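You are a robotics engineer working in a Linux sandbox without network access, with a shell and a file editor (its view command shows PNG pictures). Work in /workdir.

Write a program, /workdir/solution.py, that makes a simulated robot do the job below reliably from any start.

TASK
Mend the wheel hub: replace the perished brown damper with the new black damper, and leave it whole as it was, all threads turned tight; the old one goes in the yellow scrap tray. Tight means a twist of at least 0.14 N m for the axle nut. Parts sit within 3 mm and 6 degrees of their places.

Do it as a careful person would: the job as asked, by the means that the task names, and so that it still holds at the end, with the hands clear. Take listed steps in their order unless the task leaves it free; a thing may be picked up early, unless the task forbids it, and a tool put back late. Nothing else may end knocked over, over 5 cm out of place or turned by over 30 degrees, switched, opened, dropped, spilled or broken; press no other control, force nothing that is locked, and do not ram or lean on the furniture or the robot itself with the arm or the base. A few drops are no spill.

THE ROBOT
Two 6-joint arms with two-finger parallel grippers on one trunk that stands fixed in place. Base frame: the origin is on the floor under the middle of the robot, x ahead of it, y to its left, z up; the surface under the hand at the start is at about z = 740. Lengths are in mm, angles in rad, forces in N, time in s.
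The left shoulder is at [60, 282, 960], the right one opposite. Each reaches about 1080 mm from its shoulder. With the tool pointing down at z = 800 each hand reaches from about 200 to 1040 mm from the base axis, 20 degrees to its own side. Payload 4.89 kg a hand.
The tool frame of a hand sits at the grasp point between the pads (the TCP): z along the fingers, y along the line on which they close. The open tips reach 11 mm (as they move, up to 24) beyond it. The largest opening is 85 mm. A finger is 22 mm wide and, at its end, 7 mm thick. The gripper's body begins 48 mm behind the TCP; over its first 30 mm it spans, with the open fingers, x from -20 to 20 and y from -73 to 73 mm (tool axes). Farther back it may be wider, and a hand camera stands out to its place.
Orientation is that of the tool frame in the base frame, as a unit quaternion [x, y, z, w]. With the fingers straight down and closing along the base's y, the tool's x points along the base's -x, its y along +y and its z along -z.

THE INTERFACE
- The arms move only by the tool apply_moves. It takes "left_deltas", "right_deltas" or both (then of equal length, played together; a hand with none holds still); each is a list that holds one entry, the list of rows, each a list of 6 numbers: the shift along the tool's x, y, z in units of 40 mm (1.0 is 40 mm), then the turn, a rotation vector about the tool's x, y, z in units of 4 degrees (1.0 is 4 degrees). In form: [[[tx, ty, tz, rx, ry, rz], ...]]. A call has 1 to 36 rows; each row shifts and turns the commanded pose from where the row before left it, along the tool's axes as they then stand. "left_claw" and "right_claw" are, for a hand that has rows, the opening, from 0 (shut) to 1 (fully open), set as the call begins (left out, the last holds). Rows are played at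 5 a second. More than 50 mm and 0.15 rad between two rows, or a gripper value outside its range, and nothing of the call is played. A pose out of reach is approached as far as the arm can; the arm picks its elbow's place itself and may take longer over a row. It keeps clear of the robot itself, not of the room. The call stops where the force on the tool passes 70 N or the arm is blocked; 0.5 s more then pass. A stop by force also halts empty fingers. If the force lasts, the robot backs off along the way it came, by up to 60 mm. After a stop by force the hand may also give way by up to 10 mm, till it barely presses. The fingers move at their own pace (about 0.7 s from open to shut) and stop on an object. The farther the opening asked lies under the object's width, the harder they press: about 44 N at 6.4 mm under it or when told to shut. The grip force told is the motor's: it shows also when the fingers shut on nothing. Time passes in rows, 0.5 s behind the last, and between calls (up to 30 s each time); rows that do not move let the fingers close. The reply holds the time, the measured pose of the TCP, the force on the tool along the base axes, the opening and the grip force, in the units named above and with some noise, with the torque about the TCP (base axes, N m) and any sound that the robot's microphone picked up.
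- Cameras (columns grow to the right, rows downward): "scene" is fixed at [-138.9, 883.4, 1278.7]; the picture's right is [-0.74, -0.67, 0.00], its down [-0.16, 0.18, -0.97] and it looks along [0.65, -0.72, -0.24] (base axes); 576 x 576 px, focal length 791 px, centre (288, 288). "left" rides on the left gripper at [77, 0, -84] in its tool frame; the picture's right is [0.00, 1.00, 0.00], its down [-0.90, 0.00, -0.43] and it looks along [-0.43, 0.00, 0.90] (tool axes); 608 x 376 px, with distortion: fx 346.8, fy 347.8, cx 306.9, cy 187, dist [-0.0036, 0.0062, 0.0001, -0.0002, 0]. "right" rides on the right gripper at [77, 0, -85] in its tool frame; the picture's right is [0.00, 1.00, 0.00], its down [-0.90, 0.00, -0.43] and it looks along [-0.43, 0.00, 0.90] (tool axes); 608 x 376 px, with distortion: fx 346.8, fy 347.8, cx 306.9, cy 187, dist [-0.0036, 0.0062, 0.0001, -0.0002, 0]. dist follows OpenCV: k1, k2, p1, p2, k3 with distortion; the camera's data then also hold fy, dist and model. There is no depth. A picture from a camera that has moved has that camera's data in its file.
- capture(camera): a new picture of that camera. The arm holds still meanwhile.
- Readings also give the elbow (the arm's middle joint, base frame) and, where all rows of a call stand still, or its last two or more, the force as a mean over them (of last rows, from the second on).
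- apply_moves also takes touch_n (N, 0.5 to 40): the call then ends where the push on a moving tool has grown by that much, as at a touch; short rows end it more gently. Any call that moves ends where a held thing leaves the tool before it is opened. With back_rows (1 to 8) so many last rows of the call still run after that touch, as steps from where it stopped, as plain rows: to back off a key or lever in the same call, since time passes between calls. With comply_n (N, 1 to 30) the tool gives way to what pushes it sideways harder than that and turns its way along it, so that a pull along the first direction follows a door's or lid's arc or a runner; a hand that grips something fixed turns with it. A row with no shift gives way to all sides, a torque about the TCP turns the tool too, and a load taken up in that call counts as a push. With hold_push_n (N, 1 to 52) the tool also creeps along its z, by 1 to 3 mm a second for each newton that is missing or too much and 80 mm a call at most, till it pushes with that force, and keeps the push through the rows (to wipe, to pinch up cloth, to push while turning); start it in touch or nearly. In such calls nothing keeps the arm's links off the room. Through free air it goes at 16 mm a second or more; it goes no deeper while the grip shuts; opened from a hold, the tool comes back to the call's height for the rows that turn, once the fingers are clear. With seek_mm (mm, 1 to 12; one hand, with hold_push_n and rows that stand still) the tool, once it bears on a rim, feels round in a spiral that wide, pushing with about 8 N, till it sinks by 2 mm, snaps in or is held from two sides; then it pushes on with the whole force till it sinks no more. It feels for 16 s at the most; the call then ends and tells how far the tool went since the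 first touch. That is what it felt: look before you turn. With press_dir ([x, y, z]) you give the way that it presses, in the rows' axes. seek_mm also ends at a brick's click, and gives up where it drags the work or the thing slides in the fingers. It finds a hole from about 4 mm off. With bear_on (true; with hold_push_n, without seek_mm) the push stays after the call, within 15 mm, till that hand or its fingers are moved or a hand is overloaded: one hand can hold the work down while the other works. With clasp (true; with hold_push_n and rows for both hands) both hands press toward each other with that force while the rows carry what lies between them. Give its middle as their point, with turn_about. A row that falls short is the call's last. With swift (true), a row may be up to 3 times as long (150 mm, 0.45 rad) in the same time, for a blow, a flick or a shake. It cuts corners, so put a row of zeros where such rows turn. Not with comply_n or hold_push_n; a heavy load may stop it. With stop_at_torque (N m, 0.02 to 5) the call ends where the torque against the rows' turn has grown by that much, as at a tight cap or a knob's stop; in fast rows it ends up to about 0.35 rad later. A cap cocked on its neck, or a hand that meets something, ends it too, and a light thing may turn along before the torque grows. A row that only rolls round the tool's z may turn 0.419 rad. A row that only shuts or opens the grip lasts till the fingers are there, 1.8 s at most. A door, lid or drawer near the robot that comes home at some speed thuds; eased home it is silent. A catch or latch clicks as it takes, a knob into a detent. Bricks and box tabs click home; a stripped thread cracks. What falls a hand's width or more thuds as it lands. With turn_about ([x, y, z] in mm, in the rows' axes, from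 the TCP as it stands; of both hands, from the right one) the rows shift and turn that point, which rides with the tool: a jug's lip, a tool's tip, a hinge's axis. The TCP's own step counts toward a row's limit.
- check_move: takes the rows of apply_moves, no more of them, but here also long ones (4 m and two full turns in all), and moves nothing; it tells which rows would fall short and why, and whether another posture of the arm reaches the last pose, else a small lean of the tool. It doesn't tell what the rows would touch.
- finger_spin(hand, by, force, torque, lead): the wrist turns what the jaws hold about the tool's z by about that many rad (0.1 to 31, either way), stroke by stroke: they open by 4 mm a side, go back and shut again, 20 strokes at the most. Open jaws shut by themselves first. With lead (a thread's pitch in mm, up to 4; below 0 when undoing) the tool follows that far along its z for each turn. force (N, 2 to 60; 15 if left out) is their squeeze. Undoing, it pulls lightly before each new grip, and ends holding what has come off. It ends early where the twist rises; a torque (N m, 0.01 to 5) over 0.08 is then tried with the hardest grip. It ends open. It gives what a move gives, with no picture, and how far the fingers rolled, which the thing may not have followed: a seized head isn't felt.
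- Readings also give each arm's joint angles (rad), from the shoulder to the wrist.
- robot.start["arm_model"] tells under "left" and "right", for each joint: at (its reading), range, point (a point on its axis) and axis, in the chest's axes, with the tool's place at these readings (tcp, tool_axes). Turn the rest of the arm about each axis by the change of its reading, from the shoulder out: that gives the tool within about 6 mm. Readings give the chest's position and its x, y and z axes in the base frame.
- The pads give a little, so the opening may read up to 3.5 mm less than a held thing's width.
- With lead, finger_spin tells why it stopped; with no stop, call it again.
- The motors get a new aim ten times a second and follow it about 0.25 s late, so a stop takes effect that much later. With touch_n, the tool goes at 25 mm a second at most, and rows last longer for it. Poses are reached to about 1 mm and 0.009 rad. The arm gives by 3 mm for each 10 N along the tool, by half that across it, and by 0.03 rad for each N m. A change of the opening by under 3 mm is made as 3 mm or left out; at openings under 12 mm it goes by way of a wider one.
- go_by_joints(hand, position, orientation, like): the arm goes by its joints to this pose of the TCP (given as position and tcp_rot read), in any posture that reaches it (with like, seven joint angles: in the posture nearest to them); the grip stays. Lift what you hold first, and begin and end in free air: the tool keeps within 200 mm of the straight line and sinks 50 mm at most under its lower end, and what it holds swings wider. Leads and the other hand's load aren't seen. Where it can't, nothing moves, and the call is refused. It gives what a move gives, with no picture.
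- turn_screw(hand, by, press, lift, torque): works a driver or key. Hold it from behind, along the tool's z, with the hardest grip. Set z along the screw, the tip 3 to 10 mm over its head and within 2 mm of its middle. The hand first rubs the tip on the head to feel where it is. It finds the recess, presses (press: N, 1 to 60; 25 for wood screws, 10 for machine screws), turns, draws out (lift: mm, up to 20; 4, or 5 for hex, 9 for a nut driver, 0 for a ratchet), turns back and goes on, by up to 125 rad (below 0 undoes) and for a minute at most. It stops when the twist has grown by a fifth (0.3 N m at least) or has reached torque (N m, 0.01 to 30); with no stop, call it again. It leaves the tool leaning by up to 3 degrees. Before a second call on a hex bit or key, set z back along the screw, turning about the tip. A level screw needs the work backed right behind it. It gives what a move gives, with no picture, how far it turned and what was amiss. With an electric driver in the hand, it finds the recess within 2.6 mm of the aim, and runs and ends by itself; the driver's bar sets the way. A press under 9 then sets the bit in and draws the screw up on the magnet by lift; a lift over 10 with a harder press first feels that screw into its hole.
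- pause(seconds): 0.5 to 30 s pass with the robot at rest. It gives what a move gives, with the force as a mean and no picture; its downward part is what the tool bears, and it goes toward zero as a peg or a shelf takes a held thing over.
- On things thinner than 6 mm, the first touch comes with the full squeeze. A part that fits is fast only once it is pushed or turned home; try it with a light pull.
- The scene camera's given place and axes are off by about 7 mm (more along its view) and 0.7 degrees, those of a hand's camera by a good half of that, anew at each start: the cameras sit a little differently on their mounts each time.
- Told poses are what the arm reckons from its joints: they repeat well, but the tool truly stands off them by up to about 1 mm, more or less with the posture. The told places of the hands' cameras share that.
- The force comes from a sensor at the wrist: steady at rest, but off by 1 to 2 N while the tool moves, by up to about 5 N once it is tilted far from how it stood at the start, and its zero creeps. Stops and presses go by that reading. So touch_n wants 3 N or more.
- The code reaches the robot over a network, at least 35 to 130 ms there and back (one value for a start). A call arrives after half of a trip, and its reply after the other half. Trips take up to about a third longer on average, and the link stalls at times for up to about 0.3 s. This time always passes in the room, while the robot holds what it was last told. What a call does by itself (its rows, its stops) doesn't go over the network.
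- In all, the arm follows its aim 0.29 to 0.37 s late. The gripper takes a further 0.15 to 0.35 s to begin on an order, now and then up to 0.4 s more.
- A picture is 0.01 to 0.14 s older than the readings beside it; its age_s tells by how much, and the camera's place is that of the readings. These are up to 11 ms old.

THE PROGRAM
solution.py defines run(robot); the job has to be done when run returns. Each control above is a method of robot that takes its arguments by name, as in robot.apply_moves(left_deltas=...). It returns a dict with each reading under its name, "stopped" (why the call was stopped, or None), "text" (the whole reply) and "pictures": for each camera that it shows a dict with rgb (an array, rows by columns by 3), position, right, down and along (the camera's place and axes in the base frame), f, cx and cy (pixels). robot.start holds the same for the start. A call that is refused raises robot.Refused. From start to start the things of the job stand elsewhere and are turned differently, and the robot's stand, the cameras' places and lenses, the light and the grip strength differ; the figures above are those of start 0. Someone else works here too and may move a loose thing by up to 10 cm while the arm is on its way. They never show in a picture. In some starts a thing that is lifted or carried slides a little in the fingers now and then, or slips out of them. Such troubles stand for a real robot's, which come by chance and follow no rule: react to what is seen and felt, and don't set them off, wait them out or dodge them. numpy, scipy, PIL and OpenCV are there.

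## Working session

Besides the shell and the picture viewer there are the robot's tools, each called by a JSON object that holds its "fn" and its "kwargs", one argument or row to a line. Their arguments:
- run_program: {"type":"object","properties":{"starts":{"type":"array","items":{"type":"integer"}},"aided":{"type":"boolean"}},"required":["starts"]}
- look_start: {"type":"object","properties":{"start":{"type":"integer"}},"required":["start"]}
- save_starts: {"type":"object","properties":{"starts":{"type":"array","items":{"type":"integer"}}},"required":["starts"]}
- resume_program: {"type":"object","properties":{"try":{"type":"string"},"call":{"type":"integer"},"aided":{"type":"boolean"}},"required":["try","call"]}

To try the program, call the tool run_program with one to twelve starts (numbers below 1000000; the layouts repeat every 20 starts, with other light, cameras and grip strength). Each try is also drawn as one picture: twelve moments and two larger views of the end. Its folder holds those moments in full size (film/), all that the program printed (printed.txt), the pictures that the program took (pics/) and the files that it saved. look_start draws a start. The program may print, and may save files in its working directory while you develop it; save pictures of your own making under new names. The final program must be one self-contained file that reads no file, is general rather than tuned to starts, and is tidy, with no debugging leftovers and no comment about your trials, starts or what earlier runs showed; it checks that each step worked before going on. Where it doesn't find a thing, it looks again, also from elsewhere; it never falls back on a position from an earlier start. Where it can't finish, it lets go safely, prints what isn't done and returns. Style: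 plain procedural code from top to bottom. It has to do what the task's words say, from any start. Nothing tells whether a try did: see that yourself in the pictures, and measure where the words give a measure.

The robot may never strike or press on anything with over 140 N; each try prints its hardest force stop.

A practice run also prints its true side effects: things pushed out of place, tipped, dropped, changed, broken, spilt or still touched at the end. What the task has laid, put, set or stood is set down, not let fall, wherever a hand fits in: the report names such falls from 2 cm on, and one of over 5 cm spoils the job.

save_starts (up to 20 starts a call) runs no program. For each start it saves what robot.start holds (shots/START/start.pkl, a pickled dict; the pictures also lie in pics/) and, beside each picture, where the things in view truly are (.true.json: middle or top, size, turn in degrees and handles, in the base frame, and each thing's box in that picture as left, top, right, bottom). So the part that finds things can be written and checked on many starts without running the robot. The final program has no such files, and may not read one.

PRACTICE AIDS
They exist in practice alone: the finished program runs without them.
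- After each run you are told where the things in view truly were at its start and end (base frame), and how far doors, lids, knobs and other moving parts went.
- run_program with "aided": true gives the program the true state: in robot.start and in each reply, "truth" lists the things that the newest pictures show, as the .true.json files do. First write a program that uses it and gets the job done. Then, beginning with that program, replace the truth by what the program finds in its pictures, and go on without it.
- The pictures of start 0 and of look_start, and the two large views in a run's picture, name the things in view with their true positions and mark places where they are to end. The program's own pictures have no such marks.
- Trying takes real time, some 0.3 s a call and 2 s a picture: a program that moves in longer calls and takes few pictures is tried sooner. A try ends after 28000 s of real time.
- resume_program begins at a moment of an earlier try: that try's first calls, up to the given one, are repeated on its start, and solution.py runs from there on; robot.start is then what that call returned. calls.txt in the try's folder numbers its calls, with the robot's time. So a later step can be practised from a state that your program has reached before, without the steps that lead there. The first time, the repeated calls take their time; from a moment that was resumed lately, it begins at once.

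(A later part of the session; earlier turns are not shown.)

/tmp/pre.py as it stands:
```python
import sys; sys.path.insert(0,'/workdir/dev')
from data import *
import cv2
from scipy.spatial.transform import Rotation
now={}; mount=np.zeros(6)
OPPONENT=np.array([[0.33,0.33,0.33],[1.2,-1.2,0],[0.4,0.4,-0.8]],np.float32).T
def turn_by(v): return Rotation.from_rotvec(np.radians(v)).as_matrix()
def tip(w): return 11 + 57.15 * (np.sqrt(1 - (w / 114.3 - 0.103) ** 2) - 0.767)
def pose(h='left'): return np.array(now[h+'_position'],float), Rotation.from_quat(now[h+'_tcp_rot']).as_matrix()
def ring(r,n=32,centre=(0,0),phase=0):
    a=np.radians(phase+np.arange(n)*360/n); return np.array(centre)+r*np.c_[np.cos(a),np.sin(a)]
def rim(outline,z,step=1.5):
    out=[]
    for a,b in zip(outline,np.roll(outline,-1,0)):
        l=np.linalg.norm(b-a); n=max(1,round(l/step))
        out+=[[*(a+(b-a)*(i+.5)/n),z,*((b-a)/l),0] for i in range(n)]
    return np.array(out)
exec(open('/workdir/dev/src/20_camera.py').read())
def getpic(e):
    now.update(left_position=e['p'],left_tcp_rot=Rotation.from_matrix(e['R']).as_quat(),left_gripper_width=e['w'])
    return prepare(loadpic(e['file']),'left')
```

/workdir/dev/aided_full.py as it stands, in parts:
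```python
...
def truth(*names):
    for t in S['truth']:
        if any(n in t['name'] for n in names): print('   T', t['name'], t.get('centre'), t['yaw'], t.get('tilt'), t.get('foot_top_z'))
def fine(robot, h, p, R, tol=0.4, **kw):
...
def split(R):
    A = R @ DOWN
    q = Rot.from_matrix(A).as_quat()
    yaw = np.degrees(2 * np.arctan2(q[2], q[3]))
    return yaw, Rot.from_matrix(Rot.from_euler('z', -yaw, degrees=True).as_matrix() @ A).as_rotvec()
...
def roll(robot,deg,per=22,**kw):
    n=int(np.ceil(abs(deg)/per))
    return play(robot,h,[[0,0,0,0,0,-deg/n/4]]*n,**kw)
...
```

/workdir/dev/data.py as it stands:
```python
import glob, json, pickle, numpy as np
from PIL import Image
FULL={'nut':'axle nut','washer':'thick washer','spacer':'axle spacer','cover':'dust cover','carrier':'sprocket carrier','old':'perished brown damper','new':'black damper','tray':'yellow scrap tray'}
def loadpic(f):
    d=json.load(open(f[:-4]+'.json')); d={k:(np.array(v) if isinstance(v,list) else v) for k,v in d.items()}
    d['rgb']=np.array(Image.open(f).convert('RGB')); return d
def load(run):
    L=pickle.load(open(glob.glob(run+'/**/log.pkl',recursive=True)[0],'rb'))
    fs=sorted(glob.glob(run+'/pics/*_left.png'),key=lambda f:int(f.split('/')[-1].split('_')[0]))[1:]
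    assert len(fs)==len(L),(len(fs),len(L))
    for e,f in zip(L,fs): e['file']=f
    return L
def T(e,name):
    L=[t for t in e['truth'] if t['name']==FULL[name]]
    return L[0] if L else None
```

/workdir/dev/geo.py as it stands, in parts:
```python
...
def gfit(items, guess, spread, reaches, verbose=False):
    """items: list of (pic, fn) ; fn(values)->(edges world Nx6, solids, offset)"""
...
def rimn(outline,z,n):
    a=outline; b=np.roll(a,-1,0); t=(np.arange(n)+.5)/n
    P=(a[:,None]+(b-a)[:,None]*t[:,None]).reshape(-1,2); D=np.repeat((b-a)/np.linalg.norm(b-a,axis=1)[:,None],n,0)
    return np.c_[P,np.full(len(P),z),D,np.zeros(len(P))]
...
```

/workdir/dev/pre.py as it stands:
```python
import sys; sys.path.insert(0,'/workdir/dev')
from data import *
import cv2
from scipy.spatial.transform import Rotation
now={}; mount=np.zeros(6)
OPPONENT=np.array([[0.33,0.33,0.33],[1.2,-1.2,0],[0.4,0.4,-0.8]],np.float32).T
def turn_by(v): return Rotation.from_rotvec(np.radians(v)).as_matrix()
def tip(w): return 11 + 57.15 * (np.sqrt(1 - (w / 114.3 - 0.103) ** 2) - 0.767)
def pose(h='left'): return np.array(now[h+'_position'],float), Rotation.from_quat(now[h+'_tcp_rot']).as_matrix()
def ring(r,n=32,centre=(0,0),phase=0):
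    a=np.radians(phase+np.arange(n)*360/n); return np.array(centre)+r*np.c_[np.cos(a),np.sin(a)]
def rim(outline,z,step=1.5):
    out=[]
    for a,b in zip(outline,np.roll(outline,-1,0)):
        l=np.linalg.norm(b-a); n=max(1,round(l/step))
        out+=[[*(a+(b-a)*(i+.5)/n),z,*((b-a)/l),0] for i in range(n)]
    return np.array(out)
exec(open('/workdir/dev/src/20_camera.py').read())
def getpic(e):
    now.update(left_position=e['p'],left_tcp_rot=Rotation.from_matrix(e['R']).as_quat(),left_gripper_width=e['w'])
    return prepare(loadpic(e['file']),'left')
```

View /tmp/m.png

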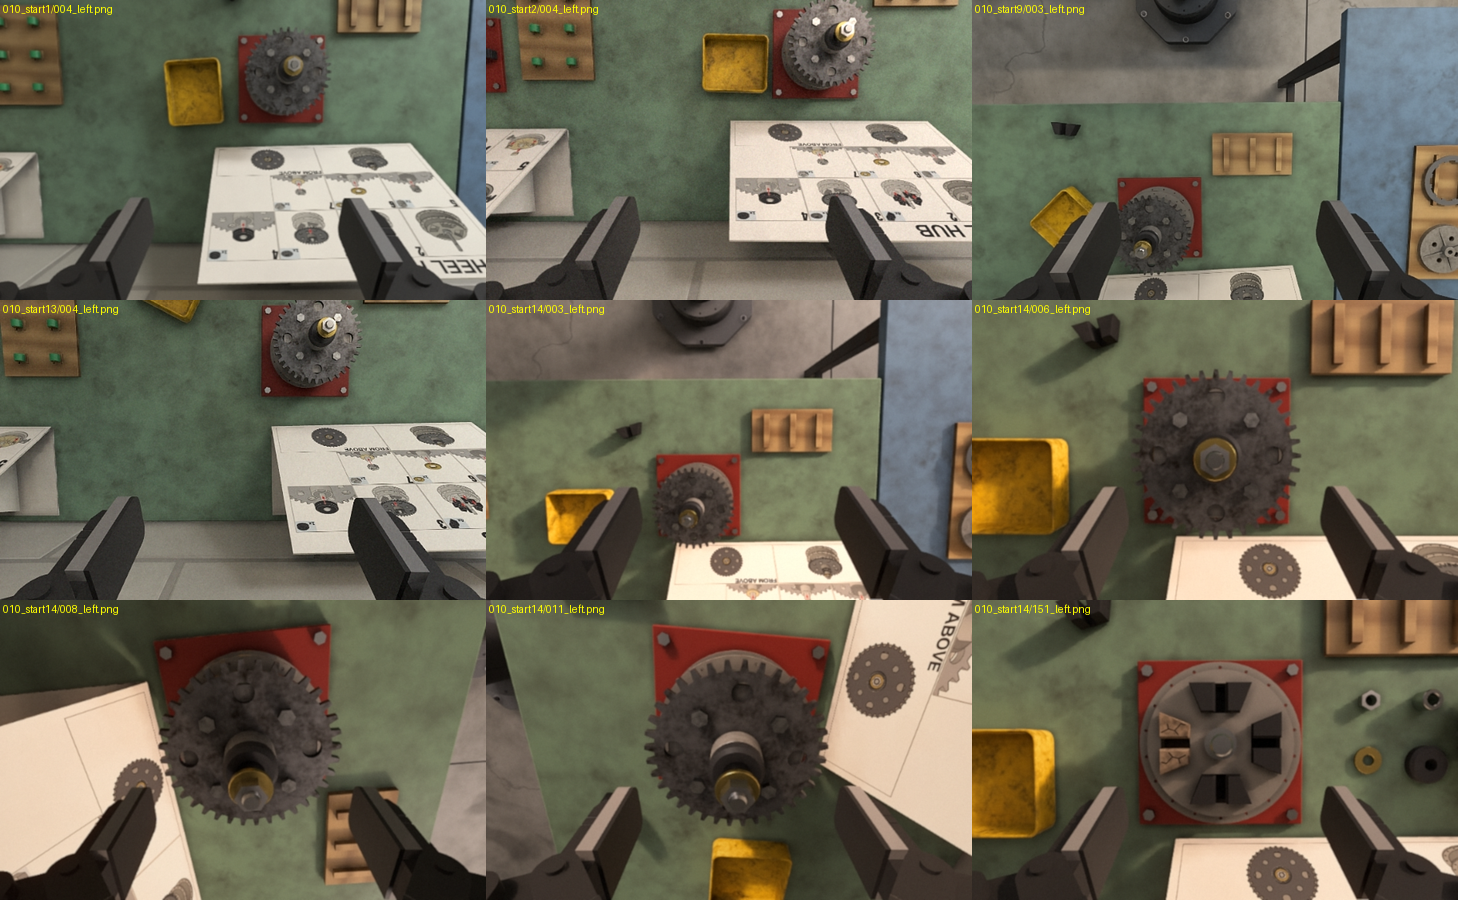

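```bash
cd /workdir && mv dev/src/20_camera.py dev/old_camera.py && sed -i 's#dev/src/20_camera.py#dev/old_camera.py#' dev/pre.py && cat > dev/src/10_head.py <<'E'
"""Mends the wheel hub with the left arm: strips it, swaps the brown damper for the black one, rebuilds it.

Lengths are in mm and angles in degrees. A pose is a pair: a place and a matrix of axes."""
import cv2
import numpy as np
from scipy.spatial.transform import Rotation

# Heights of the bench and of the hub's faces, and the axle's thread.
BENCH = 740.0
TRAY_FLOOR, PLATE, HUB_FACE, SPROCKET = BENCH + 4, BENCH + 6.3, BENCH + 78, BENCH + 99
THREAD_START, AXLE_TOP = BENCH + 162.5, BENCH + 170
TRAVEL, OVERVIEW = BENCH + 220, BENCH + 320
PITCH = 1.25
POCKET_RADIUS = 38.0
TIGHT = 0.14

# For each thing: its colour, width in the grip, height, the turn after which it looks the same, the height of
# its foot in the hub, how far over its foot the finger tips go, and where beside the hub it is best laid.
THINGS = {
    'nut': dict(colour='grey', width=19, height=9.6, repeat=60, seat=BENCH + 154.7, bite=1.5, spot=(-45, 165)),
    'washer': dict(colour='yellow', width=30, height=3.7, repeat=0, seat=BENCH + 151, bite=0.6, spot=(20, 165)),
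    'spacer': dict(colour='grey', width=22, height=18, repeat=0, seat=BENCH + 133, bite=2.3, spot=(-45, 222)),
    'cover': dict(colour='black', width=42, height=12, repeat=0, seat=BENCH + 121, bite=1.8, spot=(30, 226)),
    'carrier': dict(colour='grey', width=42, height=50, repeat=180, seat=BENCH + 71, bite=34.3, spot=(-10, 320)),
    'old damper': dict(colour='brown', width=50, height=26, repeat=360, seat=BENCH + 62, bite=17.8, spot=(-165, 0)),
    'new damper': dict(colour='black', width=50, height=26, repeat=360, seat=BENCH + 62, bite=17.8, spot=(-165, 0)),
    'tray': dict(colour='yellow', height=35, repeat=180),
}
STACK = ['nut', 'washer', 'spacer', 'cover', 'carrier']

# Colours as log(red / green) and log(green / blue), less those of the bench.
HUES = {'green': (0, 0), 'grey': (0.19, -0.14), 'brown': (0.31, 0.0), 'yellow': (0.35, 0.55), 'red': (0.9, -0.05)}
OPPONENT = np.array([[0.33, 0.33, 0.33], [1.2, -1.2, 0], [0.4, 0.4, -0.8]], np.float32).T

UP = np.array([0.0, 0.0, 1.0])
DOWN = np.diag([-1.0, 1.0, -1.0])
ARM_AXIS = np.array([60.0, 420.0])

now = {}                # the robot's newest readings
mount = np.zeros(6)     # how far the left camera sits off its told place and axes
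known = {}              # the pose in which the hub and each thing were last seen or left
mounted = set()         # the things that sit in the hub
fallen = set()          # the things that have slipped out of the fingers, and may lie any way up


# ---------------------------------------------------------------- geometry

def turn_by(degrees):
    return Rotation.from_rotvec(np.radians(degrees)).as_matrix()


def turn_of(axes):
    return np.degrees(Rotation.from_matrix(axes).as_rotvec())


def wrap(angle, period=360):
    return (angle + period / 2) % period - period / 2


def yaw_of(axes):
    """How far the axes are turned about the vertical."""
    return np.degrees(np.arctan2(axes[1, 0] - axes[0, 1], axes[0, 0] + axes[1, 1]))


def at_height(place, z):
    return np.array([place[0], place[1], z], float)


def apart(a, b):
    """The level distance between places."""
    return np.linalg.norm(np.asarray(a)[..., :2] - np.asarray(b)[..., :2], axis=-1)


def grid(middle, reach, step):
    """A level square of places around the middle."""
    line = np.arange(-reach, reach + 1, step)
    return middle + np.stack(np.meshgrid(line, line, [0.0], indexing='ij'), -1)[:, :, 0]


def tool(hand='left'):
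    return np.array(now[hand + '_position'], float), Rotation.from_quat(now[hand + '_tcp_rot']).as_matrix()


def tip(opening):
    """How far the finger tips reach beyond the TCP."""
    return 11 + 57.15 * (np.sqrt(1 - (opening / 114.3 - 0.103) ** 2) - 0.767)


E
cat > dev/src/20_models.py <<'E'
# ---------------------------------------------------------------- shapes of the things

def ring(radius, corners=32, middle=(0, 0), phase=0):
    angles = np.radians(phase + np.arange(corners) * 360 / corners)
    return np.array(middle[:2]) + radius * np.c_[np.cos(angles), np.sin(angles)]


def rim(outline, z, step=1.5):
    """Points along a level outline, each with the edge's direction."""
    points = []
    for a, b in zip(outline, np.roll(outline, -1, 0)):
        length = np.linalg.norm(b - a)
        count = max(1, round(length / step))
        points += [[*(a + (b - a) * (i + 0.5) / count), z, *((b - a) / length), 0] for i in range(count)]
    return np.array(points)


def shape(edges, solids, face, walls=()):
    """A thing's edges, convex solids, points that show its colour, and the solids whose sides stand out.

    Its origin is the middle of its foot."""
    return dict(edges=np.vstack(edges), solids=solids, face=np.vstack(face)[:, :3], walls=walls)


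def make_shapes():
    hexagon = ring(11.05, 6, phase=30)
    teeth = np.vstack([np.array([[68.4, -3], [76, -1.5], [76, 1.5], [68.4, 3]]) @ turn_by(UP * angle)[:2, :2].T
                       for angle in np.arange(34) * 360 / 34])
    half = np.array([[-12, 3.6], [12, 3.6], [12, 25.4], [-12, 15.7]])
    halves = [half, half[::-1] * [1, -1]]
    blocks = [(outline, 0, 26) for outline in halves]
    damper = shape([rim(outline, z) for outline in halves for z in (0, 26)],
                   blocks + [(np.array([[-12, -5], [12, -5], [12, 5], [-12, 5]]), 0, 7)],
                   [rim(ring(5, 12, (1, y)), 26) for y in (-12, 12)], blocks)
    border = ring(12, 32, phase=5.6)
    border = border + np.sign(border) * [53, 43]
    return {
        'plate': shape([rim(ring(90.2 * 2 ** 0.5, 4, phase=45), PLATE - BENCH, 4)],
                       [(ring(79), 20, 101), (ring(22), 100, 170)], [rim(ring(115, 4, phase=45), 6, 8)]),
        'nut': shape([rim(hexagon, 9.6, 1), rim(ring(6.1), 9.6)], [(hexagon, 0, 9.6)], [rim(ring(8), 9.6)]),
        'washer': shape([rim(ring(15, 64), 3.4), rim(ring(15), 0.3, 3), rim(ring(6.3), 3.4)],
                        [(ring(15), 0.3, 3.4)], [rim(ring(12), 3.7)]),
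        'spacer': shape([rim(ring(10.8, 48), 17.4), rim(ring(11, 24), 0.6, 3), rim(ring(6.4), 17.4)],
                        [(ring(11), 0.6, 17.4)], [rim(ring(8.5), 18)], [(ring(11), 0.6, 17.4)]),
        'cover': shape([rim(ring(21, 64), 0), rim(ring(21), 8.5, 4), rim(ring(17.9, 64), 12), rim(ring(6.3), 12)],
                       [(ring(21), 0, 8.5), (ring(17.9), 8.5, 12)], [rim(ring(12), 12)], [(ring(21), 0, 8.5)]),
        'carrier': shape([rim(teeth, 28, 3), rim(ring(17, 48), 50), rim(ring(20.5, 48), 49)]
                         + [rim(ring(8, 40, middle), 28) for middle in ring(52, 4)],
                         [(ring(21), 28, 49)], [rim(ring(33), 28, 8), rim(ring(64), 28, 12)]),
        'old damper': damper,
        'new damper': damper,
        'tray': shape([rim(border, 35, 3)], [], [rim(border * 0.75, 20, 8)]),
    }


SHAPES = make_shapes()


def hub_steps():
    """The hub as it now stands: round steps, each with its radius and the height of its top."""
    steps = [(70, BENCH + 68), (62, HUB_FACE), (6.5, AXLE_TOP)]
    return steps + ([(76, SPROCKET - 1), (21, SPROCKET + 20)] if 'carrier' in mounted else [])


E
cat > dev/src/30_camera.py <<'E'
# ---------------------------------------------------------------- pictures

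def camera(pic, offset=None):
    """The pose of a picture's camera, corrected for how the left camera sits on its mount."""
    axes = np.array([pic['right'], pic['down'], pic['along']], float).T
    if offset is None:
        offset = mount if pic['name'] == 'left' else np.zeros(6)
    return np.array(pic['position']) + axes @ offset[:3], axes @ turn_by(offset[3:])


def project(pic, points, offset=None):
    place, axes = camera(pic, offset)
    q = (points - place) @ axes
    depth = np.maximum(q[..., 2], 1.0)
    x, y = np.clip(q[..., 0] / depth, -2, 2), np.clip(q[..., 1] / depth, -2, 2)
    k1, k2, p1, p2, k3 = pic.get('dist', np.zeros(5))
    r2 = x * x + y * y
    gain = 1 + r2 * (k1 + r2 * (k2 + r2 * k3))
    u = x * gain + 2 * p1 * x * y + p2 * (r2 + 2 * x * x)
    v = y * gain + 2 * p2 * x * y + p1 * (r2 + 2 * y * y)
    return np.stack([pic['f'] * u + pic['cx'], pic.get('fy', pic['f']) * v + pic['cy']], -1)


def sample(image, uv):
    """The image's values at any array of pixel places; zero outside the image."""
    flat = uv.reshape(-1, 2).astype(np.float32)
    block = np.resize(flat, (len(flat) // 512 + 1, 512, 2))
    values = cv2.remap(image, block, None, cv2.INTER_LINEAR)
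    return values.reshape((-1,) + image.shape[2:])[:len(flat)].reshape(uv.shape[:-1] + image.shape[2:])


def shows(pic, layer, points):
    """A layer of the picture at places in the room."""
    return sample(pic[layer], project(pic, points))


def clear_of_fingers(pic):
    """A mask of the pixels that the hand's own fingers leave free."""
    seen = np.zeros(np.shape(pic['rgb'])[:2], np.float32)
    seen[3:-3, 3:-3] = 1
    if pic['name'] == 'scene':
        return seen
    tcp, axes = tool(pic['name'])
    opening = now[pic['name'] + '_gripper_width']
    half, end = opening / 2, tip(opening)
    margin = 0.7 if pic['name'] == 'left' and mount.any() else 5.0
    for side in (-1, 1):
        for x, y0, y1, z0, z1 in ((11, half, half + 8, end - 38, end), (11, half, half + 14, end - 42, end - 7),
                                  (20, half + 4, 72, -60, end - 38)):
            box = np.array([[a, side * b, c] for a in (-x - margin, x + margin) for b in (y0 - margin, y1 + margin)
                            for c in (z0, z1 + margin)])
            cv2.fillConvexPoly(seen, cv2.convexHull(project(pic, tcp + box @ axes.T).round().astype(np.int32)), 0)
    return seen


def prepare(pic, name):
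    """Adds layers to a picture: what the fingers leave free, a mask for each colour, and the run of its edges."""
    pic = dict(pic, name=name, image=cv2.GaussianBlur(np.asarray(pic['rgb'], np.float32), (0, 0), 0.7))
    seen = pic['seen'] = clear_of_fingers(pic)
    logs = np.log(cv2.GaussianBlur(pic['image'], (0, 0), 0.8) + 6)
    hue = logs[..., :2] - logs[..., 1:]
    bench = (hue[..., 1] - hue[..., 0] > 0.24) & (hue[..., 0] < 0.08) & (hue[..., 1] < 0.5)
    bench_hue, light = np.array([-0.12, 0.24]), np.log(110)
    if bench.mean() > 0.03:
        bench_hue, light = np.median(hue[bench], 0), np.median(logs[bench, 1])
    nearest = np.argmin([((hue - bench_hue - value) ** 2).sum(-1) for value in HUES.values()], 0)
    for index, colour in enumerate(HUES):
        pic[colour] = (nearest == index) * seen
    pic['black'] = pic['grey'] * (logs[..., 1] < light - 0.35)
    channels = np.log(pic['image'] + 15) @ OPPONENT
    du, dv = cv2.Scharr(channels, -1, 1, 0) / 32, cv2.Scharr(channels, -1, 0, 1) / 32
    run_of_edges = cv2.GaussianBlur(np.dstack([(du * du - dv * dv).sum(-1), (2 * du * dv).sum(-1)]), (0, 0), 0.8)
    strength = np.linalg.norm(run_of_edges, axis=-1)
    around = cv2.GaussianBlur(strength, (0, 0), 3)
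    pic['edges'] = run_of_edges * (seen / (strength + 0.3 * around + 0.025 ** 2))[..., None]
    return pic


def hidden(points, eye, solids):
    """Which points lie behind one of the convex upright solids, seen from the eye."""
    out = np.zeros(len(points), bool)
    for outline, z0, z1 in solids:
        side = np.roll(outline, -1, 0) - outline
        normals = np.c_[side[:, 1], -side[:, 0], np.zeros(len(side))] / np.linalg.norm(side, axis=1)[:, None]
        bounds = np.r_[(normals[:, :2] * outline).sum(1), z1, -z0] - 0.15
        normals = np.r_[normals, [UP, -UP]]
        rate = (eye - points) @ normals.T + 1e-9
        t = (bounds - points @ normals.T) / rate
        out |= np.where(rate < 0, t, 0).max(1) < np.where(rate > 0, t, 1).min(1)
    return out


def outline_in(pic, model, place, axes, offset=None):
    """The model's edge points that face the camera, with their pixels and their normals in the picture."""
    eye = camera(pic, offset)[0]
    own_eye = (eye - place) @ axes
    edges = [model['edges']]
    for outline, z0, z1 in model['walls']:
        side = np.roll(outline, -1, 0) - outline
        facing = ((own_eye[:2] - outline) * side[:, ::-1]) @ [1, -1] > 0
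        edges += [[[*corner, z, *UP] for z in np.arange(z0 + 1, z1, 1.5)]
                  for corner in outline[facing != np.roll(facing, 1)]]
    edges = np.vstack(edges)
    keep = ~hidden(edges[:, :3], own_eye, model['solids'])
    if 'hub' in known:
        steps = [(ring(radius, 16, known['hub'][0]), BENCH + 20, top) for radius, top in hub_steps()]
        keep &= ~hidden(place + edges[:, :3] @ axes.T, eye, steps)
    points, tangents = edges[keep, :3], edges[keep, 3:]
    uv = project(pic, place + points @ axes.T, offset)
    along = project(pic, place + (points + 0.2 * tangents) @ axes.T, offset) - uv
    return points, uv, along[:, ::-1] * [1, -1] / (np.linalg.norm(along, axis=1)[:, None] + 1e-9)


def nearest_edges(pic, uv, normal, reach):
    """For each point, how far along its normal the best edge of the picture lies, and how clear it is."""
    steps = np.arange(-reach - 1.5, reach + 1.6, 0.5)
    line = uv[:, None] + steps[:, None] * normal[:, None]
    profile = sample(pic['image'], line)
    profile = profile / (profile.mean((1, 2), keepdims=True) + 15)
    change = np.linalg.norm((profile[:, 4:] - profile[:, :-4]) @ OPPONENT, axis=2)
    free = sample(pic['seen'], line) > 0.99
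    change *= free[:, 4:] & free[:, :-4]
    a, b, c = change[:, :-2], change[:, 1:-1], change[:, 2:]
    steps = steps[3:-3]
    merit = np.sqrt(b) * ((b >= a) & (b >= c) & (a > 0) & (c > 0)) * np.exp(-0.5 * (steps / reach) ** 2)
    best = np.arange(len(uv)), merit.argmax(1)
    a, b, c = a[best], b[best], c[best]
    shift = steps[best[1]] + 0.25 * np.clip((c - a) / (2 * b - a - c + 1e-6), -1, 1)
    return shift, np.clip((b - 0.03) / 0.1, 0, 1) * (merit[best] > 0)


def fit(views, posed, spread, reaches, start=None):
    """Changes a few values until the edges of each view's model lie on those of its picture.

    posed(values) gives the models' place, their axes and the camera's offset; spread tells how far from zero
    each value is likely to lie. Returns the values and the share of the edges that were met."""
    spread = np.array(spread, float)
    values, share = np.zeros(len(spread)) if start is None else start.copy(), 0.0
    for reach in reaches:
        slopes, gaps, met = [np.diag(1 / spread)], [-values / spread], []
        nudged = [posed(values + 0.01 * unit) for unit in np.eye(len(values))]
        for pic, model in views:
            points, uv, normal = outline_in(pic, model, *posed(values))
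            shift, clear = nearest_edges(pic, uv, normal, reach)
            weight = np.sqrt(clear) / (1 + (3 * shift / reach) ** 2)
            slope = np.array([((project(pic, p + points @ a.T, o) - uv) * normal).sum(1) for p, a, o in nudged])
            slopes.append(100 * slope.T * weight[:, None])
            gaps.append(shift * weight)
            met.extend((clear * (np.abs(shift) < 1.2))[sample(pic['seen'], uv) > 0.99])
        values += np.linalg.lstsq(np.vstack(slopes), np.concatenate(gaps), rcond=None)[0]
        share = sum(met) / max(len(met), 20)
    return values, share


def agreement(pic, name, place, axes, shifts):
    """How well the picture bears out the thing in this pose, from 0 to 1, for each shift of it in pixels."""
    model = SHAPES[name]
    _, uv, normal = outline_in(pic, model, place, axes)
    wanted = np.c_[normal[:, 0] ** 2 - normal[:, 1] ** 2, 2 * normal[:, 0] * normal[:, 1]].astype(np.float32)
    uv = uv.astype(np.float32) + shifts[:, None].astype(np.float32)
    count = np.maximum(sample(pic['seen'], uv).sum(1), max(0.7 * len(wanted), 30))
    edges = sample(pic['edges'], uv).reshape(len(shifts), -1) @ wanted.ravel() / count
    face = project(pic, place + model['face'] @ axes.T) + shifts[:, None]
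    colour = sample(pic[THINGS[name]['colour']], face).sum(1) / (sample(pic['seen'], face).sum(1) + 1)
    return edges * np.clip(0.3 + colour, 0, 1)


def match(pic, name, poses, reach, spread=(3, 3, 0.01, 0.01, 0.01, 5)):
    """The best pose of the thing within a level reach of any of the poses, after its agreement with the picture.

    spread tells how far the last fit may shift and turn it."""
    tried = []
    for place, axes in poses:
        middle = place + axes[:, 2] * THINGS[name]['height'] / 2
        step = 2.2 * np.linalg.norm(middle - camera(pic)[0]) / pic['f']
        moves = grid(np.zeros(3), step * (reach // step), step).reshape(-1, 3)
        moves = moves[np.linalg.norm(moves, axis=1) <= reach + 0.1]
        scores = agreement(pic, name, place, axes, project(pic, middle + moves) - project(pic, middle))
        tried.append((scores.max(), place + moves[scores.argmax()], axes))
    results = []
    for _, place, axes in sorted(tried, key=lambda entry: -entry[0])[:3]:
        values, _ = fit([(pic, SHAPES[name])], lambda v: (place + v[:3], turn_by(v[3:]) @ axes, None),
                        spread, (4, 3, 2, 2))
        pose = place + values[:3], turn_by(values[3:]) @ axes
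        results.append((agreement(pic, name, *pose, np.zeros((1, 2)))[0], pose))
    return max(results, key=lambda entry: entry[0])


E
cat > dev/off.py <<'E'
import sys,glob,time; sys.path.insert(0,'/workdir/dev')
from data import *
for f in sorted(glob.glob('/workdir/dev/src/*.py')): exec(compile(open(f).read(),f,'exec'))
np.set_printoptions(suppress=True,linewidth=200,precision=2)
FULL.update({'old damper':FULL['old'],'new damper':FULL['new']})
def getpic(e):
    now.update(left_position=e['p'],left_tcp_rot=Rotation.from_matrix(e['R']).as_quat(),left_gripper_width=e['w'])
    return prepare(loadpic(e['file']),'left')
def tpose(e,n):
    t=T(e,n)
    if t is None: return None
    return np.array([*t['centre'][:2],t['foot_top_z'][0]]),turn_by(UP*(t['yaw']+(90 if n=='carrier' else 0)))
def draw(pic,name,pose,im=None,col=(255,0,0),k=2):
    if im is None: im=cv2.resize((255*(pic['rgb']/255.)**.7).astype(np.uint8),None,fx=k,fy=k,interpolation=cv2.INTER_CUBIC)
    _,uv,_=outline_in(pic,SHAPES[name],*pose)
    for (u,v),s in zip(uv,sample(pic['seen'],uv)): cv2.circle(im,(int(round((u+.5)*k-.5)),int(round((v+.5)*k-.5))),0 if k<3 else 1,col if s>.99 else (0,0,255),-1)
    return im
def crop(pic,im,place,r=70,k=2,txt=''):
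    u,v=(project(pic,place)*k).round().astype(int); r*=k
    c=cv2.getRectSubPix(im,(2*r,2*r),(float(u),float(v))); cv2.putText(c,txt,(2,12),0,.42,(255,255,0),1); return c
def sheet(ims,n,f='/tmp/m.png'):
    ims=ims+[ims[0]*0]*(-len(ims)%n)
    Image.fromarray(np.vstack([np.hstack(ims[i:i+n]) for i in range(0,len(ims),n)])).save(f)
E
cat > /tmp/t.py <<'E'
exec(open('/workdir/dev/off.py').read())
CAL=pickle.load(open('/workdir/dev/cal.pkl','rb')); rng=np.random.default_rng(0); res={}; ims=[]
for run in CAL:
    L=load(run); mount[:]=CAL[run][3:9]; d=np.r_[CAL[run][:2],0]; hub=np.array([*T(L[1],'nut')['centre'][:2],740])+d; known['hub']=hub,np.eye(3)
    for i,e in enumerate(L):
        w=e['tag'].split()
        if w[0] not in('look','at','high','parked','fitted'): continue
        n=w[1]+(' damper' if w[1] in('old','new') else ''); tp=tpose(e,n)
        if tp is None: continue
        mounted.clear(); c=T(e,'carrier')
        if c and abs(c['foot_top_z'][0]-811)<2: mounted.add('carrier')
        pic=getpic(e); t0=time.time(); on=apart(tp[0],hub)<60
        p0=tp[0]+d+[*rng.uniform(-6,6,2),0]
        if n=='nut' and on: p0[2]=894.7
        s,(p,A)=match(pic,n,[(p0,turn_by(UP*a)) for a in np.arange(0,max(THINGS[n]['repeat'],1),3 if n=='carrier' else 10)+1],12)
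        ey=wrap(yaw_of(A)-yaw_of(tp[1]),THINGS[n]['repeat']) if THINGS[n]['repeat'] else 0
        res.setdefault((n,w[0],'hub' if on else 'bench'),[]).append([s,*(p-tp[0]-d)[:2],ey,time.time()-t0])
        if run.endswith(('t14','t3')) and w[0] in('at',): ims.append(crop(pic,draw(pic,n,(p,A)),p+UP*THINGS[n]['height']/2,r=75,txt='%s %.2f'%(n,s)))
for k in sorted(res):
    r=np.array(res[k]); print('%-32s'%' '.join(k),'score',np.sort(r[:,0])[:6],'err mean',r[:,1:4].mean(0),'max',abs(r[:,1:4]).max(0),'t %.2f'%r[:,4].mean())
sheet(ims,6)
E
python3 /tmp/t.py
```

```text
carrier at bench                 score [0.2  0.21 0.29 0.32 0.32 0.33] err mean [ -0.02   0.23 -12.51] max [ 2.78  3.59 89.11] t 0.88
carrier at hub                   score [0.2  0.2  0.26 0.29 0.35 0.35] err mean [ -0.07   0.07 -44.45] max [ 1.81  1.74 88.96] t 0.81
carrier fitted hub               score [0.33 0.33 0.35 0.36 0.36 0.37] err mean [ 0.42  0.08 -0.16] max [ 1.45  0.96 88.93] t 0.45
carrier high bench               score [0.34 0.35 0.36 0.36 0.36 0.36] err mean [  0.21  -0.06 -26.63] max [ 0.94  0.67 89.2 ] t 0.30
carrier high hub                 score [0.33 0.34 0.35 0.35 0.35 0.36] err mean [  0.15  -0.26 -59.08] max [ 1.11  0.84 89.23] t 0.40
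carrier look bench               score [0.35 0.35 0.36 0.36 0.38 0.38] err mean [  0.36  -0.03 -39.18] max [ 1.06  0.86 89.36] t 0.48
carrier look hub                 score [0.34 0.35 0.35 0.35 0.37 0.37] err mean [  0.54  -0.29 -14.97] max [ 0.92  0.63 89.06] t 0.45
carrier parked bench             score [0.31 0.32 0.34 0.38 0.38 0.4 ] err mean [  0.42  -0.35 -45.45] max [ 1.49  1.55 89.14] t 0.40
cover at bench                   score [0.66 0.69 0.7  0.7  0.71 0.72] err mean [0.2  0.03 0.  ] max [1.34 0.66 0.  ] t 0.02
cover at hub                     score [0.64 0.67 0.69 0.71 0.73 0.73] err mean [ 0.06 -0.01  0.  ] max [1.23 0.48 0.  ] t 0.02
cover fitted hub                 score [0.46 0.58 0.59 0.61 0.63 0.64] err mean [-0.3   0.06  0.  ] max [1.21 0.7  0.  ] t 0.02
cover high bench                 score [0.7  0.71 0.72 0.72 0.73 0.73] err mean [ 0.07 -0.06  0.  ] max [0.56 0.7  0.  ] t 0.02
cover high hub                   score [0.48 0.53 0.56 0.56 0.59 0.61] err mean [ 0.06 -0.17  0.  ] max [0.64 0.92 0.  ] t 0.01
cover look bench                 score [0.68 0.7  0.7  0.7  0.71 0.73] err mean [ 0.08 -0.13  0.  ] max [0.91 0.61 0.  ] t 0.01
cover parked bench               score [0.67 0.69 0.7  0.71 0.71 0.73] err mean [ 0.11 -0.17  0.  ] max [0.73 0.58 0.  ] t 0.01
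new damper at bench              score [0.38 0.43 0.44 0.46 0.47 0.49] err mean [-0.65 -0.36 -1.31] max [2.15 2.3  3.67] t 0.25
new damper high bench            score [0.44 0.46 0.51 0.52 0.59 0.62] err mean [-0.29 -0.22 -0.48] max [1.47 2.05 1.46] t 0.11
new damper look bench            score [0.39 0.45 0.45 0.5  0.57 0.62] err mean [-0.45 -0.06  0.4 ] max [1.07 1.31 4.2 ] t 0.16
nut at bench                     score [0.81 0.84 0.85 0.86 0.86 0.86] err mean [ 0.27  0.27 -0.39] max [1.23 1.15 0.94] t 0.05
nut fitted hub                   score [0.68 0.74 0.77 0.77 0.77 0.81] err mean [ 0.    0.11 -0.46] max [0.85 0.63 0.93] t 0.04
nut high bench                   score [0.58 0.72 0.77 0.78 0.78 0.79] err mean [ 0.04  0.38 -0.5 ] max [0.65 1.65 2.19] t 0.03
nut look bench                   score [0.71 0.81 0.83 0.84 0.84 0.85] err mean [ 0.09  0.13 -0.71] max [0.95 0.66 1.47] t 0.04
nut parked bench                 score [0.71 0.81 0.83 0.84 0.84 0.84] err mean [ 0.09  0.05 -0.57] max [0.56 0.86 1.76] t 0.04
old damper at hub                score [0.34 0.41 0.43 0.43 0.43 0.45] err mean [-0.45 -0.1   0.97] max [1.06 2.37 2.29] t 0.19
old damper high hub              score [0.5  0.5  0.5  0.52 0.53 0.59] err mean [-0.4   0.13  0.22] max [0.7  0.78 1.75] t 0.11
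old damper look hub              score [0.5  0.51 0.51 0.52 0.53 0.58] err mean [-0.41 -0.09  0.78] max [0.69 0.83 2.01] t 0.13
spacer at bench                  score [0.   0.65 0.68 0.69 0.7  0.7 ] err mean [-0.89 -0.21  0.  ] max [7.12 1.54 0.  ] t 0.01
spacer at hub                    score [0.48 0.53 0.53 0.54 0.56 0.57] err mean [0.2  0.36 0.  ] max [0.85 0.77 0.  ] t 0.01
spacer fitted hub                score [0.65 0.66 0.66 0.68 0.69 0.71] err mean [-0.08 -0.06  0.  ] max [1.07 0.32 0.  ] t 0.01
spacer high bench                score [0.52 0.53 0.64 0.67 0.7  0.7 ] err mean [-0.25  0.04  0.  ] max [0.82 1.09 0.  ] t 0.01
spacer high hub                  score [0.65 0.65 0.68 0.7  0.71 0.71] err mean [-0.11  0.18  0.  ] max [0.83 0.65 0.  ] t 0.01
spacer look bench                score [0.62 0.63 0.72 0.72 0.73 0.74] err mean [-0.08  0.03  0.  ] max [1.15 1.22 0.  ] t 0.01
spacer parked bench              score [0.64 0.71 0.72 0.73 0.74 0.76] err mean [-0.26 -0.05  0.  ] max [1.23 0.56 0.  ] t 0.01
washer at bench                  score [0.81 0.81 0.81 0.81 0.82 0.82] err mean [0.38 0.22 0.  ] max [1.31 0.49 0.  ] t 0.01
washer at hub                    score [0.78 0.78 0.79 0.8  0.81 0.81] err mean [0.39 0.13 0.  ] max [1.38 0.5  0.  ] t 0.01
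washer fitted hub                score [0.81 0.82 0.82 0.83 0.83 0.84] err mean [-0.09  0.24  0.  ] max [1.17 0.55 0.  ] t 0.01
washer high bench                score [0.81 0.82 0.84 0.85 0.85 0.85] err mean [-0.13  0.39  0.  ] max [0.76 0.86 0.  ] t 0.01
washer high hub                  score [0.79 0.82 0.82 0.83 0.84 0.85] err mean [ 0.22 -0.    0.  ] max [0.93 0.3  0.  ] t 0.01
washer look bench                score [0.82 0.83 0.83 0.84 0.85 0.85] err mean [0.02 0.27 0.  ] max [1.05 0.94 0.  ] t 0.01
washer parked bench              score [0.82 0.83 0.84 0.84 0.85 0.85] err mean [-0.22  0.15  0.  ] max [0.92 0.44 0.  ] t 0.01
```

View /tmp/m.png

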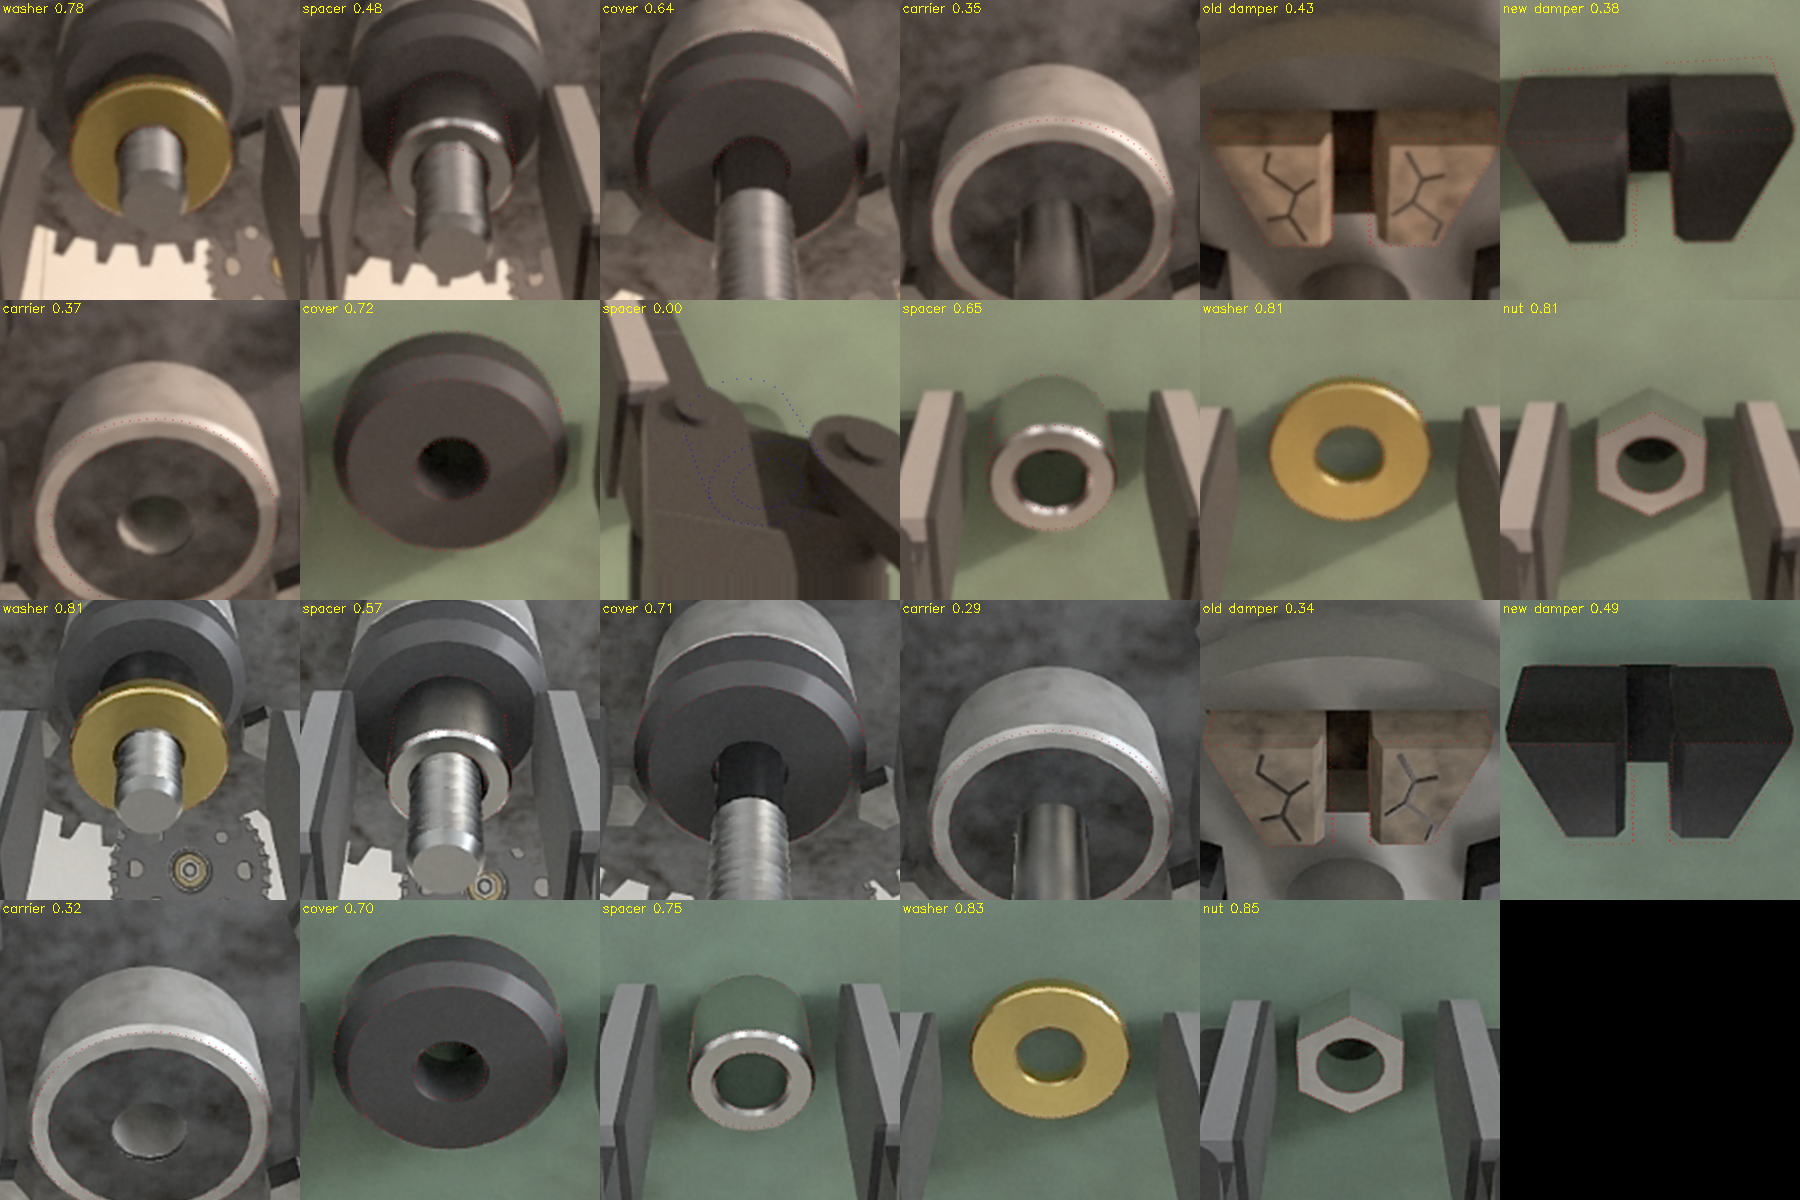

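```bash
cd /workdir && cp /tmp/t.py dev/t_close.py && cat > /tmp/t.py <<'E'
exec(open('/workdir/dev/geo.py').read())
np.set_printoptions(suppress=True,linewidth=200,precision=2)
CAL=pickle.load(open('/workdir/dev/cal.pkl','rb'))
def put(E,c,yaw):
    R=turn_by([0,0,yaw]); return np.c_[E[:,:3]@R.T+c,E[:,3:]@R.T]
def puts(S,c,yaw): return [(o@turn_by([0,0,yaw])[:2,:2].T+c[:2],a+c[2],b+c[2]) for o,a,b in S]
for run in CAL:
    L=load(run); mount[:]=CAL[run][3:9]; d=np.r_[CAL[run][:2],0]
    items=[]
    for e in L:
        if e['tag'] in('high new','look new','at new'):
            t=T(e,'new'); c=np.array([*t['centre'][:2],740])+d
            def f(v,c=c,t=t):
                h=np.array([[-v[3],v[6]],[v[3],v[6]],[v[3],v[4]],[-v[3],v[5]]]); H=[h,h[::-1]*[1,-1]]
                E=np.vstack([rimn(o,z,12) for o in H for z in (0,v[7])])
                return put(E,c+[*v[:2],0],t['yaw']+v[2]),puts([(o,0,v[7]) for o in H]+[(np.array([[-11,-5],[11,-5],[11,5],[-11,5]]),0,7)],c+[*v[:2],0],t['yaw']+v[2]),None
            items.append((getpic(e),f,range(8)))
    print(run[-8:],'damper',*gfit(items[-3:],[0,0,0,11.5,25,15.5,4.2,26],[2,2,2,1,1,1,1,1],[5,4,3,2,2,2]))
    for n in (36,):
      items=[]
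      for e in L[19:24]:
        if e['tag'] in('high carrier','look carrier','at carrier'):
            t=T(e,'carrier'); c=np.array([*t['centre'][:2],811])+d
            def f(v,c=c,t=t):
                teeth = np.vstack([np.array([[v[3], -v[5]], [v[4], -v[6]], [v[4], v[6]], [v[3], v[5]]]) @ turn_by([0,0,angle])[:2, :2].T for angle in np.arange(n) * 360 / n])
                E=np.vstack([rimn(teeth,v[7],3),rimn(ring(v[8],48),50,1)]+[rimn(ring(v[9],32,m),v[7],1) for m in ring(v[10],4)])
                return put(E,c+[*v[:2],0],t['yaw']+90+v[2]),puts([(ring(21),28,49),(ring(6.5),49,99)],c,0),None
            items.append((getpic(e),f,range(11)))
      print('   carrier',n,*gfit(items,[0,0,0,68.4,76,3,1.5,28,17,8,52],[2,2,2,1,1,1,1,2,1,1,1],[5,4,3,2,2,2]))
E
python3 /tmp/t.py
```

```text
0_start1 damper [ 0.25 -0.49 -0.12 11.12 24.93 15.42  4.1  26.18] 0.75030994 0.2891356647014618
   carrier 36 [ 0.02 -0.14  0.03 68.53 76.48  3.15  1.69 29.79 17.15  8.38 51.97] 0.7940085 0.22224529087543488
_start13 damper [ 0.13  0.85 -0.27 11.17 25.63 16.58  3.88 25.89] 0.72643447 0.47664510179311037
   carrier 36 [ 0.45  0.04 -0.26 69.03 77.    3.59  2.05 28.1  17.33  7.62 52.2 ] 0.6217917 0.712906539440155
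_start14 damper [-0.29 -0.29  0.42 11.26 25.08 15.48  3.99 24.25] 0.8748068 0.22729824483394623
   carrier 36 [-0.44  0.08 -0.04 68.31 76.23  3.09  1.69 29.07 17.07  8.28 51.86] 0.8027425 0.3654807060956955
0_start2 damper [ 0.33 -0.11 -0.84 11.13 24.96 15.45  4.22 26.81] 0.7525619 0.34455426037311554
   carrier 36 [ 0.22 -0.23 -0.18 68.65 76.59  3.29  1.84 29.2  17.18  7.92 52.63] 0.77663845 0.3751929998397827
0_start3 damper [-0.23 -0.37 -0.99 11.17 25.   15.5   4.13 26.9 ] 0.84391445 0.1916869878768921
   carrier 36 [ 0.51  0.03 -0.37 69.32 77.32  3.28  1.83 28.22 17.42  8.3  52.31] 0.733729 0.3674331605434418
0_start9 damper [-1.05  0.29  0.04 11.2  25.04 15.43  4.11 27.5 ] 0.72916853 0.22023985534906387
   carrier 36 [ 0.12 -0.04  0.11 69.14 77.13  3.38  1.91 29.14 17.36  7.69 52.27] 0.72025883 0.5529919397085905
```

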